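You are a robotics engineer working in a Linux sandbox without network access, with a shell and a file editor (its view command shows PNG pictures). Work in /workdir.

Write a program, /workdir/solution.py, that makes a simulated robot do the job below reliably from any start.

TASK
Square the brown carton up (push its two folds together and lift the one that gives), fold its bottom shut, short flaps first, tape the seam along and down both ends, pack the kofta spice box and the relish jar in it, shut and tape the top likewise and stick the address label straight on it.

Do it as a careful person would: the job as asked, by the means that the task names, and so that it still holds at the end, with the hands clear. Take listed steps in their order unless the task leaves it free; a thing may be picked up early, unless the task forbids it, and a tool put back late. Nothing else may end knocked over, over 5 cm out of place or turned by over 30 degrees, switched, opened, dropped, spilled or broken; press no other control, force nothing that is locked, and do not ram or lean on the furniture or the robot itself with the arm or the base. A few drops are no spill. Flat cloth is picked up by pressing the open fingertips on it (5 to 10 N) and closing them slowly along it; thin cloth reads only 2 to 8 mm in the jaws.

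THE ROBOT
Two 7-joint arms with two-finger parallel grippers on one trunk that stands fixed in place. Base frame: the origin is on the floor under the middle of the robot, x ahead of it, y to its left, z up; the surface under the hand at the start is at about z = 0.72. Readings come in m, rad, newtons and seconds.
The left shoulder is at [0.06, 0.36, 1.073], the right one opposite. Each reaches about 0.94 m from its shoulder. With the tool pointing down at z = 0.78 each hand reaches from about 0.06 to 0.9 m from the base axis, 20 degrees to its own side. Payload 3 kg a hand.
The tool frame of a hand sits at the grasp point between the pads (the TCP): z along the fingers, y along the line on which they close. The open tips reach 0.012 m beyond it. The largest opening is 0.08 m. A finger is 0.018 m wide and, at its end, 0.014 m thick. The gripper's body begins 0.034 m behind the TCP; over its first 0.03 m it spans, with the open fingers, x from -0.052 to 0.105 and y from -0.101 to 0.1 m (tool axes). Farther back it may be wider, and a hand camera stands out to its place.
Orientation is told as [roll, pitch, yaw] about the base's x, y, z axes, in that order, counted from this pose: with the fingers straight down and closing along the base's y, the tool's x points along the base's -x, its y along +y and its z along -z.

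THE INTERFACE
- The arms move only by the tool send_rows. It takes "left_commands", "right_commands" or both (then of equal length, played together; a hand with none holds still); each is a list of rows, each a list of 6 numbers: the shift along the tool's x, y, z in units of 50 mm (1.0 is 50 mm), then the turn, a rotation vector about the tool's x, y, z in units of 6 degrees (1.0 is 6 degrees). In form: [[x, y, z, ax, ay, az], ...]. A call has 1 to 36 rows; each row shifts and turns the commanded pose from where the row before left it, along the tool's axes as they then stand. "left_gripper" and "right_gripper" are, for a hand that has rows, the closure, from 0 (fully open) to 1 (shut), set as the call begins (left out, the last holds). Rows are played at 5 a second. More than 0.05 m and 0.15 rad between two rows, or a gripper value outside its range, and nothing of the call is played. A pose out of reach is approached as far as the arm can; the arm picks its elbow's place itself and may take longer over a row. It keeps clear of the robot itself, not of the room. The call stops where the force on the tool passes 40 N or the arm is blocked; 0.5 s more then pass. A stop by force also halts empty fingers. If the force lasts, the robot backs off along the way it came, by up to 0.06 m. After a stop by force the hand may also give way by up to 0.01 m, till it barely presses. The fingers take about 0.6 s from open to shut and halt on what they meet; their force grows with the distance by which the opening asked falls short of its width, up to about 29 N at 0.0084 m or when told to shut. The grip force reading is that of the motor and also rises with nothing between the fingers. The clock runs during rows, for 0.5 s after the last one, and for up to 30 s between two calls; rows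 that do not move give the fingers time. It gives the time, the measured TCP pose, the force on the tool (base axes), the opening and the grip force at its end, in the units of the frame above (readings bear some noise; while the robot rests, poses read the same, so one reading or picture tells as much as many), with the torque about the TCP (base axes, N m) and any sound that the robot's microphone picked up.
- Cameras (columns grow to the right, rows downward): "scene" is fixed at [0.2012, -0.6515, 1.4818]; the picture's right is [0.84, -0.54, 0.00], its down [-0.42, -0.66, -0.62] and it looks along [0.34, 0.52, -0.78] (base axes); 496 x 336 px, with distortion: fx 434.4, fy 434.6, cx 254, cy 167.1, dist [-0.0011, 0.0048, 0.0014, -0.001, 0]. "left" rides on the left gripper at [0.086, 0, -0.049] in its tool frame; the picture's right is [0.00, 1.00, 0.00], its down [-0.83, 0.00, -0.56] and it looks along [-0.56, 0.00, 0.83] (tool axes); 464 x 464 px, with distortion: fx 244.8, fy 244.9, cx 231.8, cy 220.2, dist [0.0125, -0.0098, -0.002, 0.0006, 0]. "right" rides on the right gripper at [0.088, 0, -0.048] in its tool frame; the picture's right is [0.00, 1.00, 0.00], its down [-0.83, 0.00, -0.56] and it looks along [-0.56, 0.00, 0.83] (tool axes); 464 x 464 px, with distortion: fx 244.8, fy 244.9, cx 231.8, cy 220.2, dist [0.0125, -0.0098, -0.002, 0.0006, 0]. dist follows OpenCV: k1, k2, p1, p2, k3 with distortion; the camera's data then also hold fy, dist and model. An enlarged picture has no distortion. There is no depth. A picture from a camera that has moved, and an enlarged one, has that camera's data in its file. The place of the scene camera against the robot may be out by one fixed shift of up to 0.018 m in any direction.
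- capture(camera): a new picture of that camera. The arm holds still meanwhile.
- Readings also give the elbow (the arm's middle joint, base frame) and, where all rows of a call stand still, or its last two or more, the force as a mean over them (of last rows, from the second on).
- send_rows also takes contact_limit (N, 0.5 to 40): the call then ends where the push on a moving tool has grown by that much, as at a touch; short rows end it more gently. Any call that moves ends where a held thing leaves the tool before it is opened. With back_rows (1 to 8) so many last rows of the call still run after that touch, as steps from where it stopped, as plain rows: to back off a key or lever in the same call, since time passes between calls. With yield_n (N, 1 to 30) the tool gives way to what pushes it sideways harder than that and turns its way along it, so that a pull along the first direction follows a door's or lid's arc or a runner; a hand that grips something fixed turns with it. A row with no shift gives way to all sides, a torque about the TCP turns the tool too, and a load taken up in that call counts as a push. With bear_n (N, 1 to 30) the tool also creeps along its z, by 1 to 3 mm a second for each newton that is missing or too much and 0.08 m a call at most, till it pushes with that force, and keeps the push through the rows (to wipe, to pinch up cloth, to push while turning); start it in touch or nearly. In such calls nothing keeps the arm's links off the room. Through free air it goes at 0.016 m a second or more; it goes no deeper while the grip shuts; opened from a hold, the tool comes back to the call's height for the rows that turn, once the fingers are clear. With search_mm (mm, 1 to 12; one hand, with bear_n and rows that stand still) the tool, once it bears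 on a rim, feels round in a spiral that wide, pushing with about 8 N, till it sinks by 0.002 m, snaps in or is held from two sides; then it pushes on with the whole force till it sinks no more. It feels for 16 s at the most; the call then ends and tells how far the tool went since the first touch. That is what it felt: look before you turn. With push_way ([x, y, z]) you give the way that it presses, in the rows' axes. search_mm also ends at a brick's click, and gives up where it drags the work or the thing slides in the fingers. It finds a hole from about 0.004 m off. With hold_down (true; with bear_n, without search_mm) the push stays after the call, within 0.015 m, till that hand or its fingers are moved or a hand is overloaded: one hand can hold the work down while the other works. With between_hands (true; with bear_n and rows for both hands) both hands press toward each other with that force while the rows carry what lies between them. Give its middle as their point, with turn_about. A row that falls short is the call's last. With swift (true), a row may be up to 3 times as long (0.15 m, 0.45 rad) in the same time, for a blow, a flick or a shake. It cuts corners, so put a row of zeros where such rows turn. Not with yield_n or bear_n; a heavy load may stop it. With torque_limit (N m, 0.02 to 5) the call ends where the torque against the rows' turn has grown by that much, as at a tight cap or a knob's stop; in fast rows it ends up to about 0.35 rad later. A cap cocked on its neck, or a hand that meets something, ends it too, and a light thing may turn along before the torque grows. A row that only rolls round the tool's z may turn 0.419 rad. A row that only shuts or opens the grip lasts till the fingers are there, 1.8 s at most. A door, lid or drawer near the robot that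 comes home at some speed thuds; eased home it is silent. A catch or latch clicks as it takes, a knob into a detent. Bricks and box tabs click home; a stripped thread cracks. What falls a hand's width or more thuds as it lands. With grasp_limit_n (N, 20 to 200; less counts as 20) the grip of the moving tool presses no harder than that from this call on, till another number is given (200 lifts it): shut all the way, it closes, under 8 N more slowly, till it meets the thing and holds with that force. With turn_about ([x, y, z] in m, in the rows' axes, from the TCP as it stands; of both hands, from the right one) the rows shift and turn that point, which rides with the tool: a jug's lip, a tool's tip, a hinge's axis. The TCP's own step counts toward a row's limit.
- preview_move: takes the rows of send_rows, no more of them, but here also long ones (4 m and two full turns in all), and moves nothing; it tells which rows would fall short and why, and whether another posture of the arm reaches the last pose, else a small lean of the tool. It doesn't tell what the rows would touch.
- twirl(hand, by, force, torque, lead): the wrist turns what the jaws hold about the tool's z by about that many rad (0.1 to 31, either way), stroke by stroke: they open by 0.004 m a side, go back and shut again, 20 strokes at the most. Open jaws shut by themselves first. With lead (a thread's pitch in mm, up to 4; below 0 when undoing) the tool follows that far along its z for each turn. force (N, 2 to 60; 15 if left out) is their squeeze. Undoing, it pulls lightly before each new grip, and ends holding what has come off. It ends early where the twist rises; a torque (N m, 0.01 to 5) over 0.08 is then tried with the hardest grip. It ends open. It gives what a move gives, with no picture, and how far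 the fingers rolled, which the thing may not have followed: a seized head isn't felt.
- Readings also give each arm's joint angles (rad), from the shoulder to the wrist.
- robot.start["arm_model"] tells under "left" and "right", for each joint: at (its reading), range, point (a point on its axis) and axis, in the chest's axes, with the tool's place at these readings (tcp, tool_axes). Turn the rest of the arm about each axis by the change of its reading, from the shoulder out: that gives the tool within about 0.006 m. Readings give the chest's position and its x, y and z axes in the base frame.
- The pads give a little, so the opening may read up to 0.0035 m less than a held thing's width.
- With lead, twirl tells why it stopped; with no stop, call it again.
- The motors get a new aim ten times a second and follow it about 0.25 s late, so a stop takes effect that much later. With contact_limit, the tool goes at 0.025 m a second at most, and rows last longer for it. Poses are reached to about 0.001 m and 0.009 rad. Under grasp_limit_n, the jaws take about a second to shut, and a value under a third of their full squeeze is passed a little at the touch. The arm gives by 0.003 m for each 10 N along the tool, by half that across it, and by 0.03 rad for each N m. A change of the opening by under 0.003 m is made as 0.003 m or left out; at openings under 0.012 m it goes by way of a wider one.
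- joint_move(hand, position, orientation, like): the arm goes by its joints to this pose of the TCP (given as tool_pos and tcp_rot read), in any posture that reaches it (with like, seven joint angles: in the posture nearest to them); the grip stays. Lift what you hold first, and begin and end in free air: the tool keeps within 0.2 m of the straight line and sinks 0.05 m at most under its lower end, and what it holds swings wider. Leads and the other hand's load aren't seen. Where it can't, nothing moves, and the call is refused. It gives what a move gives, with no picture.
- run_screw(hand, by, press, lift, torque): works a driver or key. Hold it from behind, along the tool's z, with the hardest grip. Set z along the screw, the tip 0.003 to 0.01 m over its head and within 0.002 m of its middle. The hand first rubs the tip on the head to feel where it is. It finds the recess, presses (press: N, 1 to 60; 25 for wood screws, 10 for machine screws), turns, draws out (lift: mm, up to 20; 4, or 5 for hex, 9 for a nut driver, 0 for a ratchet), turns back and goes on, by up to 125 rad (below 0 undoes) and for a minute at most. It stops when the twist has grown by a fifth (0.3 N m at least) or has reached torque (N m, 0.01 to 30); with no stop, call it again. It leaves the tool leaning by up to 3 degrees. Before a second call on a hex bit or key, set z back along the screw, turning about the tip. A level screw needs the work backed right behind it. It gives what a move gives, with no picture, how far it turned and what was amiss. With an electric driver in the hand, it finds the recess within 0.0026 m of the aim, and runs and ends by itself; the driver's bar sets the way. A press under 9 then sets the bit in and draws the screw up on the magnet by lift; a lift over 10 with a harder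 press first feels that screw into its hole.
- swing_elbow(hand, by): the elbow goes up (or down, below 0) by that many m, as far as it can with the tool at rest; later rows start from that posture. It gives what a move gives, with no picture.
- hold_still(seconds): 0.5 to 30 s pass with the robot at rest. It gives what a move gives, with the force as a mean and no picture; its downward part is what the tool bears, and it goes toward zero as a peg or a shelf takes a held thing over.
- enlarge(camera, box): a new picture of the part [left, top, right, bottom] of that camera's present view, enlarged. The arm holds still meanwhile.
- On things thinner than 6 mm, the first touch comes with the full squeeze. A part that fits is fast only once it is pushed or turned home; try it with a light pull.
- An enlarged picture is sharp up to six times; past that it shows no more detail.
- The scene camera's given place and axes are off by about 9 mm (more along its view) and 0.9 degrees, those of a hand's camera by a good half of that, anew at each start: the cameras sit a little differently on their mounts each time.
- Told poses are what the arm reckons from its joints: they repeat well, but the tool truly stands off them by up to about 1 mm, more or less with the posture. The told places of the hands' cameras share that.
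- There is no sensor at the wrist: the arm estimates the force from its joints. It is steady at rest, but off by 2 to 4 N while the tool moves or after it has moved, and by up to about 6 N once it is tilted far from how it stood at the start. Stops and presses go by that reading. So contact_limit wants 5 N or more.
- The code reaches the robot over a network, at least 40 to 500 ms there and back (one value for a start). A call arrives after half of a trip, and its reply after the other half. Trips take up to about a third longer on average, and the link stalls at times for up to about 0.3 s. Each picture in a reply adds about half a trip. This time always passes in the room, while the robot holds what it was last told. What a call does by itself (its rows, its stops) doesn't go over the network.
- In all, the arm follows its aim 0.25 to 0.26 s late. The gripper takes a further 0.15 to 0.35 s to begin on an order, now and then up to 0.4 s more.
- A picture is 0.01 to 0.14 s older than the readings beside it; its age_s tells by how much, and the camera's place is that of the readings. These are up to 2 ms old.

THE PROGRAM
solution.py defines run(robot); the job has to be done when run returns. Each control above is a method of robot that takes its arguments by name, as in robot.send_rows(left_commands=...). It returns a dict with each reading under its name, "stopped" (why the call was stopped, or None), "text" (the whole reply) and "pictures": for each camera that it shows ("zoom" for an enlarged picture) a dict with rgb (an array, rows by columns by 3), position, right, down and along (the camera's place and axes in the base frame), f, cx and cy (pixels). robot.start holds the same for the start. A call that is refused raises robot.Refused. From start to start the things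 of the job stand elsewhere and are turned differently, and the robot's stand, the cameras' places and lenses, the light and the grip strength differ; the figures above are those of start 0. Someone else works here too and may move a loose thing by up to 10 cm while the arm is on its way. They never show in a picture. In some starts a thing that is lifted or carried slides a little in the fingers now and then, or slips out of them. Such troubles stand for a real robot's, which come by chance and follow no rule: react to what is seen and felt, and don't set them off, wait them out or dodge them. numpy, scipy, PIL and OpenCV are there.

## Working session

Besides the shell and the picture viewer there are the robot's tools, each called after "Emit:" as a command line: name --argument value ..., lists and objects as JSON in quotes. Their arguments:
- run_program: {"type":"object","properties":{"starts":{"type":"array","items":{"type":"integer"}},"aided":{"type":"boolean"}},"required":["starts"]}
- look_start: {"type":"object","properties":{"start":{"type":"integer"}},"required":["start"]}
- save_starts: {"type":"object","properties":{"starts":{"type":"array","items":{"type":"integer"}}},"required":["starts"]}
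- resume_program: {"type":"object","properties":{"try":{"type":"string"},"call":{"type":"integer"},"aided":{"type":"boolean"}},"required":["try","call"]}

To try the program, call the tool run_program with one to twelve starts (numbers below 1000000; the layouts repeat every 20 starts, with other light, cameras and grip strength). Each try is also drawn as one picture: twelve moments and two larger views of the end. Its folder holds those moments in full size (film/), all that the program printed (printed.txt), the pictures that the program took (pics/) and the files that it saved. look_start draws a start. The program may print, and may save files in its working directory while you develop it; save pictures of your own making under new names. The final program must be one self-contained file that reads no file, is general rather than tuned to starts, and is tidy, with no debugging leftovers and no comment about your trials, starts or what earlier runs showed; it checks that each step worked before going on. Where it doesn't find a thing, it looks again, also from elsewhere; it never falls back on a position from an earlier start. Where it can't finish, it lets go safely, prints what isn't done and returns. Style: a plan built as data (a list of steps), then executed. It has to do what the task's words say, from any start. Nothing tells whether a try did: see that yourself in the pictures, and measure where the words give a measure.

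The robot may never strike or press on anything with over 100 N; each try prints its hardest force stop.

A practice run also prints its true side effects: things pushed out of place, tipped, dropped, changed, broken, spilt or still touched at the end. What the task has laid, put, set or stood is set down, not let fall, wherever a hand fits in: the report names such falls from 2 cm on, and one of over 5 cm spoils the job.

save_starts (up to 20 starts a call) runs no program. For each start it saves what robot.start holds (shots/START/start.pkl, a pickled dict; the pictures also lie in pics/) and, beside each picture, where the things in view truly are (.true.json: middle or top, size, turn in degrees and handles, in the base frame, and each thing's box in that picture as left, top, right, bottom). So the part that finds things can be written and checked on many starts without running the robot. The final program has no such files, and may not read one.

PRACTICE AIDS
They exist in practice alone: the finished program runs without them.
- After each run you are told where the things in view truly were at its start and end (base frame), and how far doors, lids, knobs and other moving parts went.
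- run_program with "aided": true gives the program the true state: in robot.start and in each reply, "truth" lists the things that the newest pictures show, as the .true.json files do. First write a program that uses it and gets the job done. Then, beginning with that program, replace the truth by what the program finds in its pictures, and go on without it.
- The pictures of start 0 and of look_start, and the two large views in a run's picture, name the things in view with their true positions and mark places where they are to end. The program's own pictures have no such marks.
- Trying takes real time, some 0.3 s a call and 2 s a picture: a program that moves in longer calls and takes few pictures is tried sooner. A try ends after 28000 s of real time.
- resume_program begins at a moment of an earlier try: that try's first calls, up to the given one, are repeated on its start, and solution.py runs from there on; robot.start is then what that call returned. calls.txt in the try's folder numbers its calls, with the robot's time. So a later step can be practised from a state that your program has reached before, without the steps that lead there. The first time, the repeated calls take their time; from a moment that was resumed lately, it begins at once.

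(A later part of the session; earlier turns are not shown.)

View /tmp/m.png

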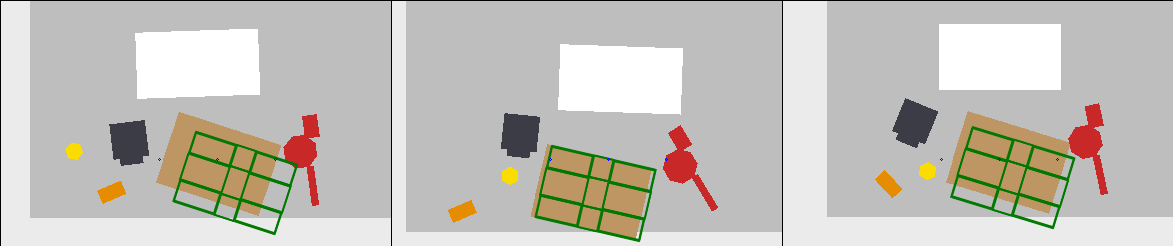

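```bash
cd /workdir/dev; ls; wc -l src/*
```

```text
base.py
build.py
c2.py
coll.py
dry.py
e1.py
e10.py
e11.py
e12.py
e13.py
e14.py
e15.py
e16.py
e17.py
e18.py
e19.py
e2.py
e20.py
e21.py
e22.py
e23.py
e24.py
e25.py
e26.py
e27.py
e28.py
e29.py
e3.py
e30.py
e31.py
e32.py
e33.py
e34.py
e35.py
e36.py
e37.py
e38.py
e39.py
e4.py
e40.py
e41.py
e42.py
e43.py
e44.py
e45.py
e46.py
e5.py
e6.py
e7.py
e8.py
e9.py
ed.py
ext.py
k1.py
k10.py
k11.py
k12.py
k13.py
k14.py
k2.py
k20.py
k3.py
k4.py
k5.py
k6.py
k7.py
k8.py
k9.py
kin.py
lay.py
lays.py
lg.sh
lib.py
mkx.sh
mont.py
o2.py
ortho.py
sm.py
spots.pkl
src
sub.py
t1.py
t2.py
t_ev.py
t_ev2.py
t_ev3.py
t_ev4.py
t_flap.py
t_gun.py
t_h.py
t_h2.py
t_h3.py
t_jar.py
t_peel.py
t_spots.py
t_spots2.py
t_sq.py
t_tape.py
t_tape2.py
t_true.py
tail.py
v1.py
v2.py
v3.py
v4.py
v5.py
v6.py
v7.py
x1.py
x_head.py
  197 src/a_geom.py
  242 src/c_view.py
  251 src/d_things.py
  128 src/e_arms.py
  273 src/f_poses.py
  167 src/h_scene.py
  172 src/j_room.py
  132 src/k_erect.py
  149 src/m_close.py
  121 src/p_pack.py
  131 src/y_plan.py
 1963 total
```

```bash
cd /workdir/dev; cat src/j_room.py; cat src/y_plan.py
```

```text
# ---------------------------------------------------------------- steps: making room

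def choose_spots(job):
    """Picks the places where the carton is squared, stood up and worked on: in reach and clear of what must stay."""
    fixed = job.blocks_besides("carton", "jar", "box")
    flat, sweep, sheet = job.carton, squaring_room(), sheet_room(Place(0, 0))

    def way_room(place):
        return clearance(placed(sheet, place), fixed)

    def for_squaring(place):
        left, right = zip(*[squaring(drifted(place, angle), angle, 0) for angle in (2, 90, 137)])
        pinches = down_to_roof(place.shifted(DRIFT), 88)
        pinches += lifted_by_roof(pinches[-1], place)
        reach = min(reach_margin("left", [*left[:2], *pinches]), reach_margin("right", right))
        support = job.table_margin(np.array([place.at(along, -HEIGHT / 2) for along in (-0.12, 0.27)])) - 0.02
        way = max(map(way_room, corners_between(flat, place))) + 0.008
        return min(clearance(placed(sweep, place), fixed), reach, support, way, 0.015) - 0.03 * place.distance(flat)

    def for_standing(place):
        reach = reach_margin("left", [stood_down(place).raised(0.05), astride_corners(place, 70, 0.025)[0]])
        support = job.table_margin(place.at()) - 0.14
        return min(clearance(placed(stand, place), fixed), reach, support, 0.025) - 0.02 * place.distance(work)

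    def for_working(place):
        reach = min(reach_margin("right", taping_extremes(place, RIM_INVERTED) + taping_extremes(place, RIM_UPRIGHT)),
                    reach_margin("left", [astride_seam(place, RIM_INVERTED, 0.05).raised(0.13)]))
        support = job.table_margin(place.at()) - 0.12
        room = clearance(place.at(z=0) + rooms[place.yaw], fixed)
        handle = np.linalg.norm((place.at(-0.332) - SHOULDER["right"])[:2]) - 0.11
        packing = 0.57 - np.linalg.norm((place.at() - SHOULDER["right"])[:2])
        return min(room, reach, support, handle, packing, 0.02) - 0.0004 * place.yaw - 0.02 * abs(place.y + 0.16)

    rooms, stand = {yaw: working_room(yaw) for yaw in (15, 20, 25, 30)}, standing_room()
    work = max((Place(*p) for p in product(np.arange(0.45, 0.6, 0.01), np.arange(-0.25, -0.07, 0.015), rooms)), key=for_working)
    upend = max((Place(x, y, -90) for x, y in product(np.arange(0.44, 0.62, 0.02), np.arange(-0.24, 0, 0.02))), key=for_standing)
    square = max((flat.shifted(*shift) for shift in product(np.arange(-8, 9) * 0.015, np.arange(-12, 4) * 0.015)), key=for_squaring)
    corner = max(corners_between(flat, square), key=way_room)
    job.spots = {"flat": flat, "corner": corner, "square": square, "stand": upend, "work": work}
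    job.needed = underside(sheet_room(flat, corner), placed(sweep, square), placed(stand, upend), work.at(z=0) + rooms[work.yaw])


def grasp_margin(job, name, hand, pose, blocks):
    """The room and reach that a hand has to spare when it takes the thing in that pose."""
    reach = reach_margin(hand, [pose, pose.raised(0.2)])
    margin = reach if reach < -0.01 else min(reach, 0.025, clearance(hand_points([pose], OPENING[name]), blocks))
    return margin - 0.015 * sum(pose.unlikeness(other) < 0.2 for other in job.barred)


def best_grasp(job, name, hand, poses):
    """The easiest of the poses, and its margin."""
    margins = [grasp_margin(job, name, hand, pose, job.blocks_besides(name)) for pose in poses]
    efforts = [0.00004 * abs(twist_and_lean(hand, pose)[0] - (60 if hand == "right" else -70))
               + 0.1 * np.linalg.norm(pose.p - job.places[name].at()) for pose in poses]
    best = np.argmax(np.subtract(margins, efforts))
    return poses[best], margins[best]


def open_carton(job):
    return standing_block(job.carton if job.rim == RIM_UPRIGHT else job.spots["work"], RIM_UPRIGHT, 50)


def handy(job, name, place):
    """The margin with which the right hand can take the thing from that place when the carton stands open."""
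    blocks = job.blocks_besides(name, "box", "carton") + [open_carton(job)]
    return max(grasp_margin(job, name, "right", pose, blocks) for pose in packing_grasps(name, place)[::2 if name == "jar" else 1])


def take(job, name, hand, grasps):
    """Looks at the thing from just above and shuts the fingers on it. Returns the grasp."""
    arms = job.arms
    pose, margin = best_grasp(job, name, hand, grasps(name, job.places[name]))
    require(margin > -0.008, f"the {hand} hand can't get at the {name}")
    arms.rise(hand)
    arms.fly(hand, pose.at_height(1.03), pose.raised(0.14), grip=1 - OPENING[name] / 0.08, rest=1)
    for height in (0.06, 0.0):
        job.confirm(name, hand)
        pose = min(grasps(name, job.places[name]), key=pose.unlikeness)
        if arms.go(hand, pose.raised(height), rest=1, **({} if height else {"contact_limit": 12})):
            job.barred.append(pose)
            raise Trouble(f"the hand met something on its way down to the {name}")
    job.held = (name, hand, pose)
    arms.go(hand, grip=1, rest=4)
    del job.shapes[name]
    require(abs(arms.width(hand) - THICKNESS[name]) < 0.007, f"the {name} is not properly between the fingers")
    return pose


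def release(job):
    (name, hand, _), job.held = job.held, None
    job.arms.go(hand, grip=1 - OPENING[name] / 0.08, rest=4)


def set_down(job, pose):
    """Lowers what is held until it stands, and lets go."""
    arms, (name, hand, _) = job.arms, job.held
    job.held = (name, hand, pose)
    if arms.aim[hand].p[2] > pose.p[2] + 0.04:
        arms.go(hand, pose.raised(0.035), step=0.03)
    with suppress(Trouble):
        arms.go(hand, pose.raised(-0.002), step=0.003, contact_limit=8)
    release(job)


def leeway(job, blocks):
    """How far the blocks keep from the room that the carton takes until it stands."""
    return 0.05 if job.rim else clearance(job.needed, blocks)


def relocate(job, name):
    """Moves the jar or the box out of the way, if possible to where the right hand gets at it."""
    arms, others = job.arms, job.blocks_besides(name)
    fellow = job.places["box" if name == "jar" else "jar"]

    def freedom(place):
        points = np.concatenate([block.points(0.03) for block in blocks_of(name, place)])
        return min(leeway(job, blocks_of(name, place)), clearance(points, others), job.table_margin(points) - 0.005,
                   place.distance(fellow) - 0.09, 0.025)

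    def releases(spot):
        turns = [turn(Z, spot.yaw - start.yaw + yaw) for yaw in range(0, 360, 60 if name == "jar" else 180)]
        return [Pose(spot.at() + T @ (grasp.p - start.at()), T @ grasp.R) for T in turns]

    def worth(spot):
        room = max(grasp_margin(job, name, hand, pose, others + [open_carton(job)]) for pose in releases(spot))
        apart = min(spot.distance(fellow), 0.16)
        return 3 * min(room, 0.012) + np.clip(handy(job, name, spot), 0, 0.02) + 0.1 * apart - 0.02 * spot.distance(start)

    spots = [Place(*p) for p in product(np.arange(0.34, 0.72, 0.03), np.arange(0.0, 0.46, 0.03), (0,) if name == "jar" else (0, 45, 90, 135))]
    spots = [spot for spot in spots if freedom(spot) > 0.02] or [max(spots, key=freedom)]
    hand = max(HANDS, key=lambda hand: min(best_grasp(job, name, hand, moving_grasps(name, job.places[name]))[1], 0.006))
    arms.rise()
    arms.fly_both([PARK["left"] if hand == "left" else ASIDE["left"], PARK["right"]])
    grasp = take(job, name, hand, moving_grasps)
    start = job.places[name]
    spot = max(spots, key=worth)
    pose, _ = best_grasp(job, name, hand, releases(spot))
    lift = 0.095 if clearance(hand_points(glide(hand, grasp, pose), 0.08) + Z * 0.04, job.shapes["carton"]) > 0.01 else 0.21
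    arms.go(hand, grasp.raised(0.008), grasp.raised(0.024), grasp.raised(lift), step=0.03)
    arms.fly(hand, pose.raised(lift), step=0.035)
    job.places[name] = spot
    set_down(job, pose)
    arms.go(hand, pose.raised(0.14), rest=1)
    job.seek(name, [job.look(hand)], near=spot)
    arms.rise(hand)


def misplaced(job, name):
    """Whether the thing stands in the way, or where it can't be taken for packing."""
    return leeway(job, job.shapes[name]) < 0.012 or handy(job, name, job.places[name]) < 0.006


def arrange(job, name):
    """Moves the thing if it is misplaced; before the box, the jar if that stands close to it."""
    if name == "box" and misplaced(job, "box") and job.places["jar"].distance(job.places["box"]) < 0.125:
        relocate(job, "jar")
    if misplaced(job, name):
        relocate(job, name)


def room_is_clear(job):
    planned = job.spots and min(job.carton.distance(job.spots[spot]) for spot in ("flat", "square")) < 0.03
    return job.shear > 6 or planned and min(leeway(job, job.shapes[name]) for name in ("jar", "box")) > 0.006


def clear_room(job):
    """Decides where the work is to be done, and puts the jar and the box aside where needed."""
    choose_spots(job)
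    arrange(job, "jar")
    arrange(job, "box")
    job.arms.fly_both([PARK[hand] for hand in HANDS])

# ---------------------------------------------------------------- the plan

class Step(NamedTuple):
    name: str
    action: Callable
    done: Callable          # tells from the latest pictures whether the step has worked
    back: int = 0           # how many earlier steps are checked again before another try
    tries: int = 3


def seen(what):
    return lambda job: what in job.seen_done


def at_spot(job, spot, shift, twist):
    return job.carton.distance(job.spots[spot]) < shift and abs(job.carton.yaw - job.spots[spot].yaw) < twist


def folded(flaps, least=-90, most=135):
    return lambda job: all(least < job.flaps[which] < most for which in flaps)


def ready_to_shut(job):
    return folded(LONG, -25)(job) and (folded(SHORT, 45)(job) or job.flaps[list(LONG)].max() > 25)


PLAN = [
    Step("look over the table", survey, seen("survey")),
    Step("make room", clear_room, room_is_clear, tries=6),
    Step("lay the flat carton clear", slide_flat, lambda job: job.shear > 6 or at_spot(job, "square", 0.008, 4), 1, 5),
    Step("square the carton up", square_up, lambda job: job.shear > 60, 2, 4),
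    Step("stand it bottom up", stand_up, lambda job: job.rim, 1),
    Step("true its corners", true_up, lambda job: job.shear > 81),
    Step("fold the bottom's short flaps", fold_short_flaps_together, folded(SHORT, 50), 1),
    Step("turn it for taping", turn_to_work, lambda job: at_spot(job, "work", 0.015, 6) or folded(LONG, 20)(job)),
    Step("fold the bottom's long flaps", fold_long_flaps, folded(LONG, 25), 1),
    Step("tape the bottom", tape_seam, seen(RIM_INVERTED), tries=7),
    Step("turn it upright", turn_over, lambda job: job.rim == RIM_UPRIGHT),
    Step("spread the top open", splay_long_flaps, folded(LONG, most=-42)),
    Step("pack the spice box", partial(pack, name="box", side=1), seen("box"), tries=5),
    Step("pack the relish jar", partial(pack, name="jar", side=-1), seen("jar"), tries=5),
    Step("fold the top's far short flap", partial(fold_short_flap, hand="right", which=FAR_END), folded([FAR_END], 50)),
    Step("fold the top's near short flap", partial(fold_short_flap, hand="left", which=NEAR_END), folded([NEAR_END], 50)),
    Step("raise the top's long flaps", raise_long_flaps, ready_to_shut, 5),
    Step("fold the top's long flaps", fold_long_flaps, folded(LONG, 25), 1),
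    Step("tape the top", tape_seam, seen(RIM_UPRIGHT), tries=7),
    Step("make room for labelling", push_aside, lambda job: max(labelling_shift(job)) < 0.015),
    Step("peel the label off", peel_label, lambda job: job.label_in_hand, tries=4),
    Step("lay the label on the lid", lay_label, lambda job: not job.label_in_hand, tries=2),
    Step("press the label on", press_label, seen("label"), tries=2),
]


def put_back(job):
    """Sets down what is still held, where it was to go."""
    arms, (name, hand, rest) = job.arms, job.held
    if arms.width(hand) < 0.0012:
        release(job)
    elif name == "gun" and np.linalg.norm(arms.aim[hand].p - rest.p) > 0.02:
        lay_gun_back(job, spare=0.09)
    else:
        if arms.aim[hand].p[2] > rest.p[2] + 0.05:
            arms.rise(hand, height=0.98)
            arms.fly(hand, rest.at_height(0.98), step=0.035, spin=6)
        set_down(job, rest)


def let_go(job):
    """Empties the hands, at worst right where they are, and takes them up."""
    arms = job.arms
    for _ in range(3):
        with suppress(Trouble):
            if job.held:
                put_back(job)
    if job.held:
        _, hand, rest = job.held
        with suppress(Trouble):
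            arms.go(hand, arms.aim[hand].at_height(rest.p[2]), contact_limit=8)
        release(job)
    for hand in HANDS:
        with suppress(Trouble):
            arms.rise(hand)
    for hand in HANDS:
        with suppress(Trouble):
            if arms.aim[hand].p[2] < 1.0:                 # it couldn't go straight up
                arms.go(hand, arms.aim[hand].moved(heading(yaw_of(PARK[hand].p - arms.aim[hand].p)) * 0.05))
                arms.rise(hand)


def take_stock(job):
    """Lets go, and looks where the carton is now, and whatever else has been in the hands."""
    let_go(job)
    if "survey" in job.seen_done:
        job.park()
        job.find_carton()
        for name in set(job.places) - set(job.shapes) - job.seen_done:
            if job.inside is None or name == "gun" or not now_inside(job, name):
                job.seek(name)


def perform(job, step):
    try:
        if max(map(job.arms.twist, HANDS)) > 25:
            job.park()
        step.action(job)
    except Trouble as trouble:
        print(f"Trouble on trying to {step.name}: {trouble}")
        try:
            take_stock(job)
        except Trouble:
            take_stock(job)


def run(robot):
    job, number, tried = Job(robot), 0, Counter()
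    try:
        while number < len(PLAN):
            step = PLAN[number]
            if step.done(job):
                number += 1
                continue
            tried[number] += 1
            require(tried[number] <= step.tries, "it doesn't work")
            perform(job, step)
            if not step.done(job):
                number -= step.back
        print("The carton is packed, taped and labelled.")
    except Trouble as trouble:
        let_go(job)
        print(f"Stopped, as {trouble}. Not done:", "; ".join(step.name for step in PLAN[number:]))
```

```bash
cd /workdir/dev; cat src/a_geom.py src/e_arms.py
```

```text
"""Erect a flat carton, tape its bottom, pack it, tape its top and label it, with two arms.

The hand cameras find everything; the job is the list PLAN at the end of this file.
Lengths are in metres, angles in degrees, all in the base frame.
"""
from collections import Counter
from contextlib import suppress
from functools import lru_cache, partial
from itertools import product
from typing import Callable, NamedTuple

import cv2
import numpy as np
from scipy.ndimage import gaussian_filter1d, map_coordinates
from scipy.optimize import least_squares
from scipy.spatial.transform import Rotation

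# ---------------------------------------------------------------- dimensions

TABLE = 0.72
LENGTH, WIDTH, HEIGHT, FLAP, CARD = 0.22, 0.15, 0.101, 0.076, 0.0035   # carton, inside
SIDE, END = WIDTH / 2 + CARD, LENGTH / 2 + CARD          # outer faces, from the middle
SIDE_HINGE, END_HINGE = SIDE - CARD / 2, END - CARD / 2
FLUTE_PITCH = 0.017
SHORT_DROP = 0.004                                       # short flaps hinge lower than long ones
RIM_INVERTED = TABLE + FLAP + HEIGHT                     # upper hinges when it stands on its flaps
RIM_UPRIGHT = TABLE + HEIGHT + 0.0015
LID = RIM_UPRIGHT + CARD / 2
FLOOR = 0.0045                                           # the long flaps, between the short ones
JAR_RADIUS, JAR_HEIGHT = 0.026, 0.064
BOX_SIZE = np.array([0.085, 0.045, 0.040])
THICKNESS = {"jar": 2 * JAR_RADIUS, "box": BOX_SIZE[1], "gun": 0.0225}     # between the jaws
OPENING = {"jar": 0.072, "box": 0.063, "gun": 0.056, "carton": 0.032}
LABEL_LENGTH, LABEL_WIDTH, LABEL_Z = 0.114, 0.076, TABLE + 0.075
LABEL_ACROSS = 0.034                                     # its place on the lid, as on the leaflet
TIP = 0.012                                              # fingertips beyond the TCP
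SHOULDER = {"left": np.array([0.06, 0.36, 1.073]), "right": np.array([0.06, -0.36, 1.073])}
HANDS = ("left", "right")


class Trouble(Exception):
    """Something did not go as planned."""


def require(condition, complaint):
    if not condition:
        raise Trouble(complaint)


# ---------------------------------------------------------------- geometry

X, Y, Z = np.eye(3)
FINGERS_DOWN = np.diag([-1.0, 1.0, -1.0])


def vec(*values):
    return np.array(values, float)


def unit(v):
    return v / np.linalg.norm(v)


def sin(angle):
    return np.sin(np.radians(angle))


def cos(angle):
    return np.cos(np.radians(angle))


def turn(axis, angle):
    return Rotation.from_rotvec(unit(axis) * np.radians(angle)).as_matrix()


def heading(yaw):
    return vec(cos(yaw), sin(yaw), 0)


def yaw_of(way):
    return np.degrees(np.arctan2(way[1], way[0]))


def wrap(angle, period=360):
    return (angle + period / 2) % period - period / 2


class Pose(NamedTuple):
    """Place and axes of a tool."""
    p: np.ndarray
    R: np.ndarray

    @property
    def wrist(self):
        return self.p - self.R[:, 2] * 0.21

    def moved(self, shift):
        return Pose(self.p + shift, self.R)

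    def raised(self, rise):
        return self.moved(Z * rise)

    def unlikeness(self, other):
        return np.abs(other.R - self.R).sum() + 10 * np.linalg.norm(other.p - self.p)

    def at_height(self, z):
        return self.raised(z - self.p[2])


class Place(NamedTuple):
    """Where a thing stands on the table; `along` is its long axis."""
    x: float
    y: float
    yaw: float = 0.0

    @property
    def along(self):
        return heading(self.yaw)

    @property
    def across(self):
        return heading(self.yaw + 90)

    @property
    def axes(self):
        return np.column_stack([self.along, self.across, Z])

    def at(self, along=0.0, across=0.0, z=TABLE):
        return vec(self.x, self.y, z) + self.along * along + self.across * across

    def shifted(self, along, across=0.0, yaw=0.0):
        return Place(*self.at(along, across)[:2], self.yaw + yaw)

    def distance(self, other):
        return np.hypot(self.x - other.x, self.y - other.y)


def hand_axes(camera_way, lean_way=None, lean=0.0):
    """Tool axes: fingers down and the camera towards camera_way, then leaned towards lean_way."""
    upright = np.column_stack([camera_way, np.cross(-Z, camera_way), -Z])
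    return turn(np.cross(Z, camera_way if lean_way is None else lean_way), lean) @ upright


def tip_at(point, R):
    """The pose that has the middle of the fingertips' end face at the point."""
    return Pose(point - R[:, 2] * TIP, R)


def touching(point, normal, R):
    """The pose in which the leading edge of the shut fingertips touches a surface at the point."""
    lead = np.clip(8 * (R.T @ -normal)[:2], -1, 1) * (0.009, 0.014)
    return Pose(point - R @ vec(*lead, TIP), R)


def flap_ways(out, angle):
    """Direction from the hinge to the edge, and the outer normal, of a flap folded in by the angle."""
    return Z * cos(angle) - out * sin(angle), out * cos(angle) + Z * sin(angle)


class Block(NamedTuple):
    """A box in space."""
    centre: np.ndarray
    axes: np.ndarray
    half: np.ndarray

    @classmethod
    def spanning(cls, origin, axes, *ranges):
        low, high = np.array(ranges, float).T
        return cls(origin + axes @ (low + high) / 2, axes, (high - low) / 2)

    @classmethod
    def standing(cls, place, *ranges):
        return cls.spanning(place.at(), place.axes, *ranges)

    def distance(self, points):
        beyond = np.abs((points - self.centre) @ self.axes) - self.half
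        return np.linalg.norm(np.maximum(beyond, 0), axis=-1) + np.minimum(beyond.max(-1), 0)

    def points(self, spacing=0.016):
        lines = [np.linspace(-h, h, int(np.ceil(2 * h / spacing)) + 1) for h in self.half]
        grid = np.stack(np.meshgrid(*lines), -1).reshape(-1, 3)
        return self.centre + grid[np.isclose(np.abs(grid), self.half).any(1)] @ self.axes.T

    def faces(self):
        u, v, w = (self.axes * self.half).T
        return [quad(self.centre + s * c - a - b, 2 * a, 2 * b)
                for a, b, c in ((u, v, w), (v, w, u), (w, u, v)) for s in (-1, 1)]


def quad(corner, one, other):
    return np.array([corner, corner + one, corner + one + other, corner + other])


def disc(centre, radius, corners=20):
    angles = np.arange(corners) * 360 / corners
    return centre + radius * np.column_stack([cos(angles), sin(angles), 0 * angles])


# ---------------------------------------------------------------- the arms

CAMERA = Pose(vec(0.087, 0, -0.0485), turn(Y, -34.26) @ turn(Z, 90))      # in tool axes


def viewpoint(eye, target, yaw):
    """The hand pose that puts its camera at the eye, looking at the target."""
    along = unit(target - eye)
    right = unit(heading(yaw + 90) - along * (heading(yaw + 90) @ along))
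    R = np.column_stack([right, np.cross(along, right), along]) @ CAMERA.R.T
    return Pose(eye - R @ CAMERA.p, R)


def twist_and_lean(hand, pose):
    """A pose's yaw, counted within the wrist's range, and the lean that comes on top of it."""
    axis = np.cross(-Z, pose.R[:, 2])
    lean = axis * np.arctan2(np.linalg.norm(axis), -pose.R[2, 2]) / max(np.linalg.norm(axis), 1e-9)
    middle = yaw_of(pose.p - SHOULDER[hand]) + (45 if hand == "right" else -45)
    yaw = middle + wrap(yaw_of(-Rotation.from_rotvec(-lean).apply(pose.R[:, 0])) - middle)
    return yaw, turn(Z, -yaw) @ lean


def glide(hand, start, end, count=8):
    """Poses from start to end that turn the wrist the way round that it can go."""
    (yaw0, lean0), (yaw1, lean1) = twist_and_lean(hand, start), twist_and_lean(hand, end)
    return [Pose(start.p + (end.p - start.p) * t, turn(Z, yaw0 + (yaw1 - yaw0) * t)
                 @ Rotation.from_rotvec(lean0 + (lean1 - lean0) * t).as_matrix() @ FINGERS_DOWN)
            for t in np.arange(1, count + 1) / count]


class Arms:
    """Sends the hands along poses and keeps their latest readings."""

    def __init__(self, robot):
        self.robot, self.reply, self.heard = robot, robot.start, ""
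        self.aim = {hand: self.pose(hand) for hand in HANDS}

    def pose(self, hand):
        R = Rotation.from_euler("xyz", self.reply[hand + "_tcp_rot"]).as_matrix() @ FINGERS_DOWN
        return Pose(vec(*self.reply[hand + "_tool_pos"]), R)

    def force(self, hand):
        return vec(*self.reply[hand + "_wrist_force"])

    def width(self, hand):
        return self.reply[hand + "_width"]

    def order(self, control, **arguments):
        try:
            self.reply = getattr(self.robot, control)(**arguments)
        except self.robot.Refused as refusal:
            self.aim = {hand: self.pose(hand) for hand in HANDS}
            raise Trouble(str(refusal)) from None

    def rows_for(self, paths, step, spin):
        rows = {hand: [] for hand in paths}
        for ends in zip(*paths.values()):
            legs = [(end.p - self.aim[hand].p, Rotation.from_matrix(self.aim[hand].R.T @ end.R).as_rotvec(degrees=True))
                    for hand, end in zip(paths, ends)]
            count = int(max(max(np.linalg.norm(shift) / step, np.linalg.norm(twist) / spin) for shift, twist in legs)) + 1
            for hand, end, (shift, twist) in zip(paths, ends, legs):
                for k in range(count):
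                    R = self.aim[hand].R @ Rotation.from_rotvec(twist * k / count, degrees=True).as_matrix()
                    rows[hand].append(np.concatenate([R.T @ shift / 0.05, twist / 6]) / count)
                self.aim[hand] = end
        return rows

    def follow(self, paths, grips, step=0.048, spin=8.4, rest=0, **options):
        """Plays the hands' paths together. True if a touch that was asked for ended them."""
        rows = {hand: np.array(own + [np.zeros(6)] * rest) for hand, own in self.rows_for(paths, step, spin).items()}
        options.update({hand + "_gripper": grip for hand, grip in zip(paths, grips) if grip is not None})
        for first in range(0, max(map(len, rows.values())), 36):
            self.order("send_rows", **{hand + "_commands": own[first:first + 36].tolist() for hand, own in rows.items()}, **options)
            lines = self.reply["text"].splitlines()
            self.heard += " ".join(line for line in lines if line.startswith("heard"))
            fault = self.reply["stopped"] or next((line for line in lines if "out of reach" in line), None)
            if fault:
                self.aim.update({hand: self.pose(hand) for hand in paths})
                if "as much as was asked" in fault:
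                    return True
                raise Trouble(fault)
        return False

    def go(self, hand, *poses, grip=None, **options):
        return self.follow({hand: poses or [self.aim[hand]]}, [grip], **options)

    def go_both(self, *pairs, grips=(None, None), **options):
        """Each pair is a pose for the left hand and one for the right; None keeps a hand where it is."""
        paths = {hand: [self.aim[hand]] for hand in HANDS}
        for pair in pairs:
            for hand, pose in zip(HANDS, pair):
                paths[hand].append(paths[hand][-1] if pose is None else pose)
        return self.follow({hand: path[1:] for hand, path in paths.items()}, grips, **options)

    def fly(self, hand, pose, *then, **options):
        return self.go(hand, *glide(hand, self.aim[hand], pose), *then, **options)

    def fly_both(self, pair, *then, **options):
        glides = [glide(hand, self.aim[hand], pose) for hand, pose in zip(HANDS, pair)]
        return self.go_both(*zip(*glides), *then, **options)

    def rise(self, *hands, height=1.03, **options):
        """Takes the hands (or both) straight up to the height, if they are under it."""
        low = [hand for hand in hands or HANDS if self.aim[hand].p[2] < height - 0.001]
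        if low:
            self.follow({hand: [self.aim[hand].at_height(height)] for hand in low}, (), **options)

    def settle(self, hand):
        """Rows are steps from the robot's own aim; with the hand at rest in free air, this one is brought in line with it."""
        if np.linalg.norm(self.pose(hand).p - self.aim[hand].p) > 0.0018:
            self.aim[hand] = Pose(self.pose(hand).p, self.aim[hand].R)

    def twist(self, hand):
        """How far the upper arm is twisted, which happens bit by bit as the hand travels."""
        return abs(np.degrees(self.reply[hand + "_joint angles"][2]))

    def lift_elbow(self, hand, height):
        with suppress(Trouble):
            self.order("swing_elbow", hand=hand, by=height)

    def take_posture(self, hand, pose, joints):
        angles = Rotation.from_matrix(pose.R @ FINGERS_DOWN).as_euler("xyz")
        self.order("joint_move", hand=hand, position=pose.p.tolist(), orientation=angles.tolist(), like=joints)
        self.aim[hand] = self.pose(hand)

    def picture(self, hand):
        return self.robot.capture(camera=hand)["pictures"][hand]
```

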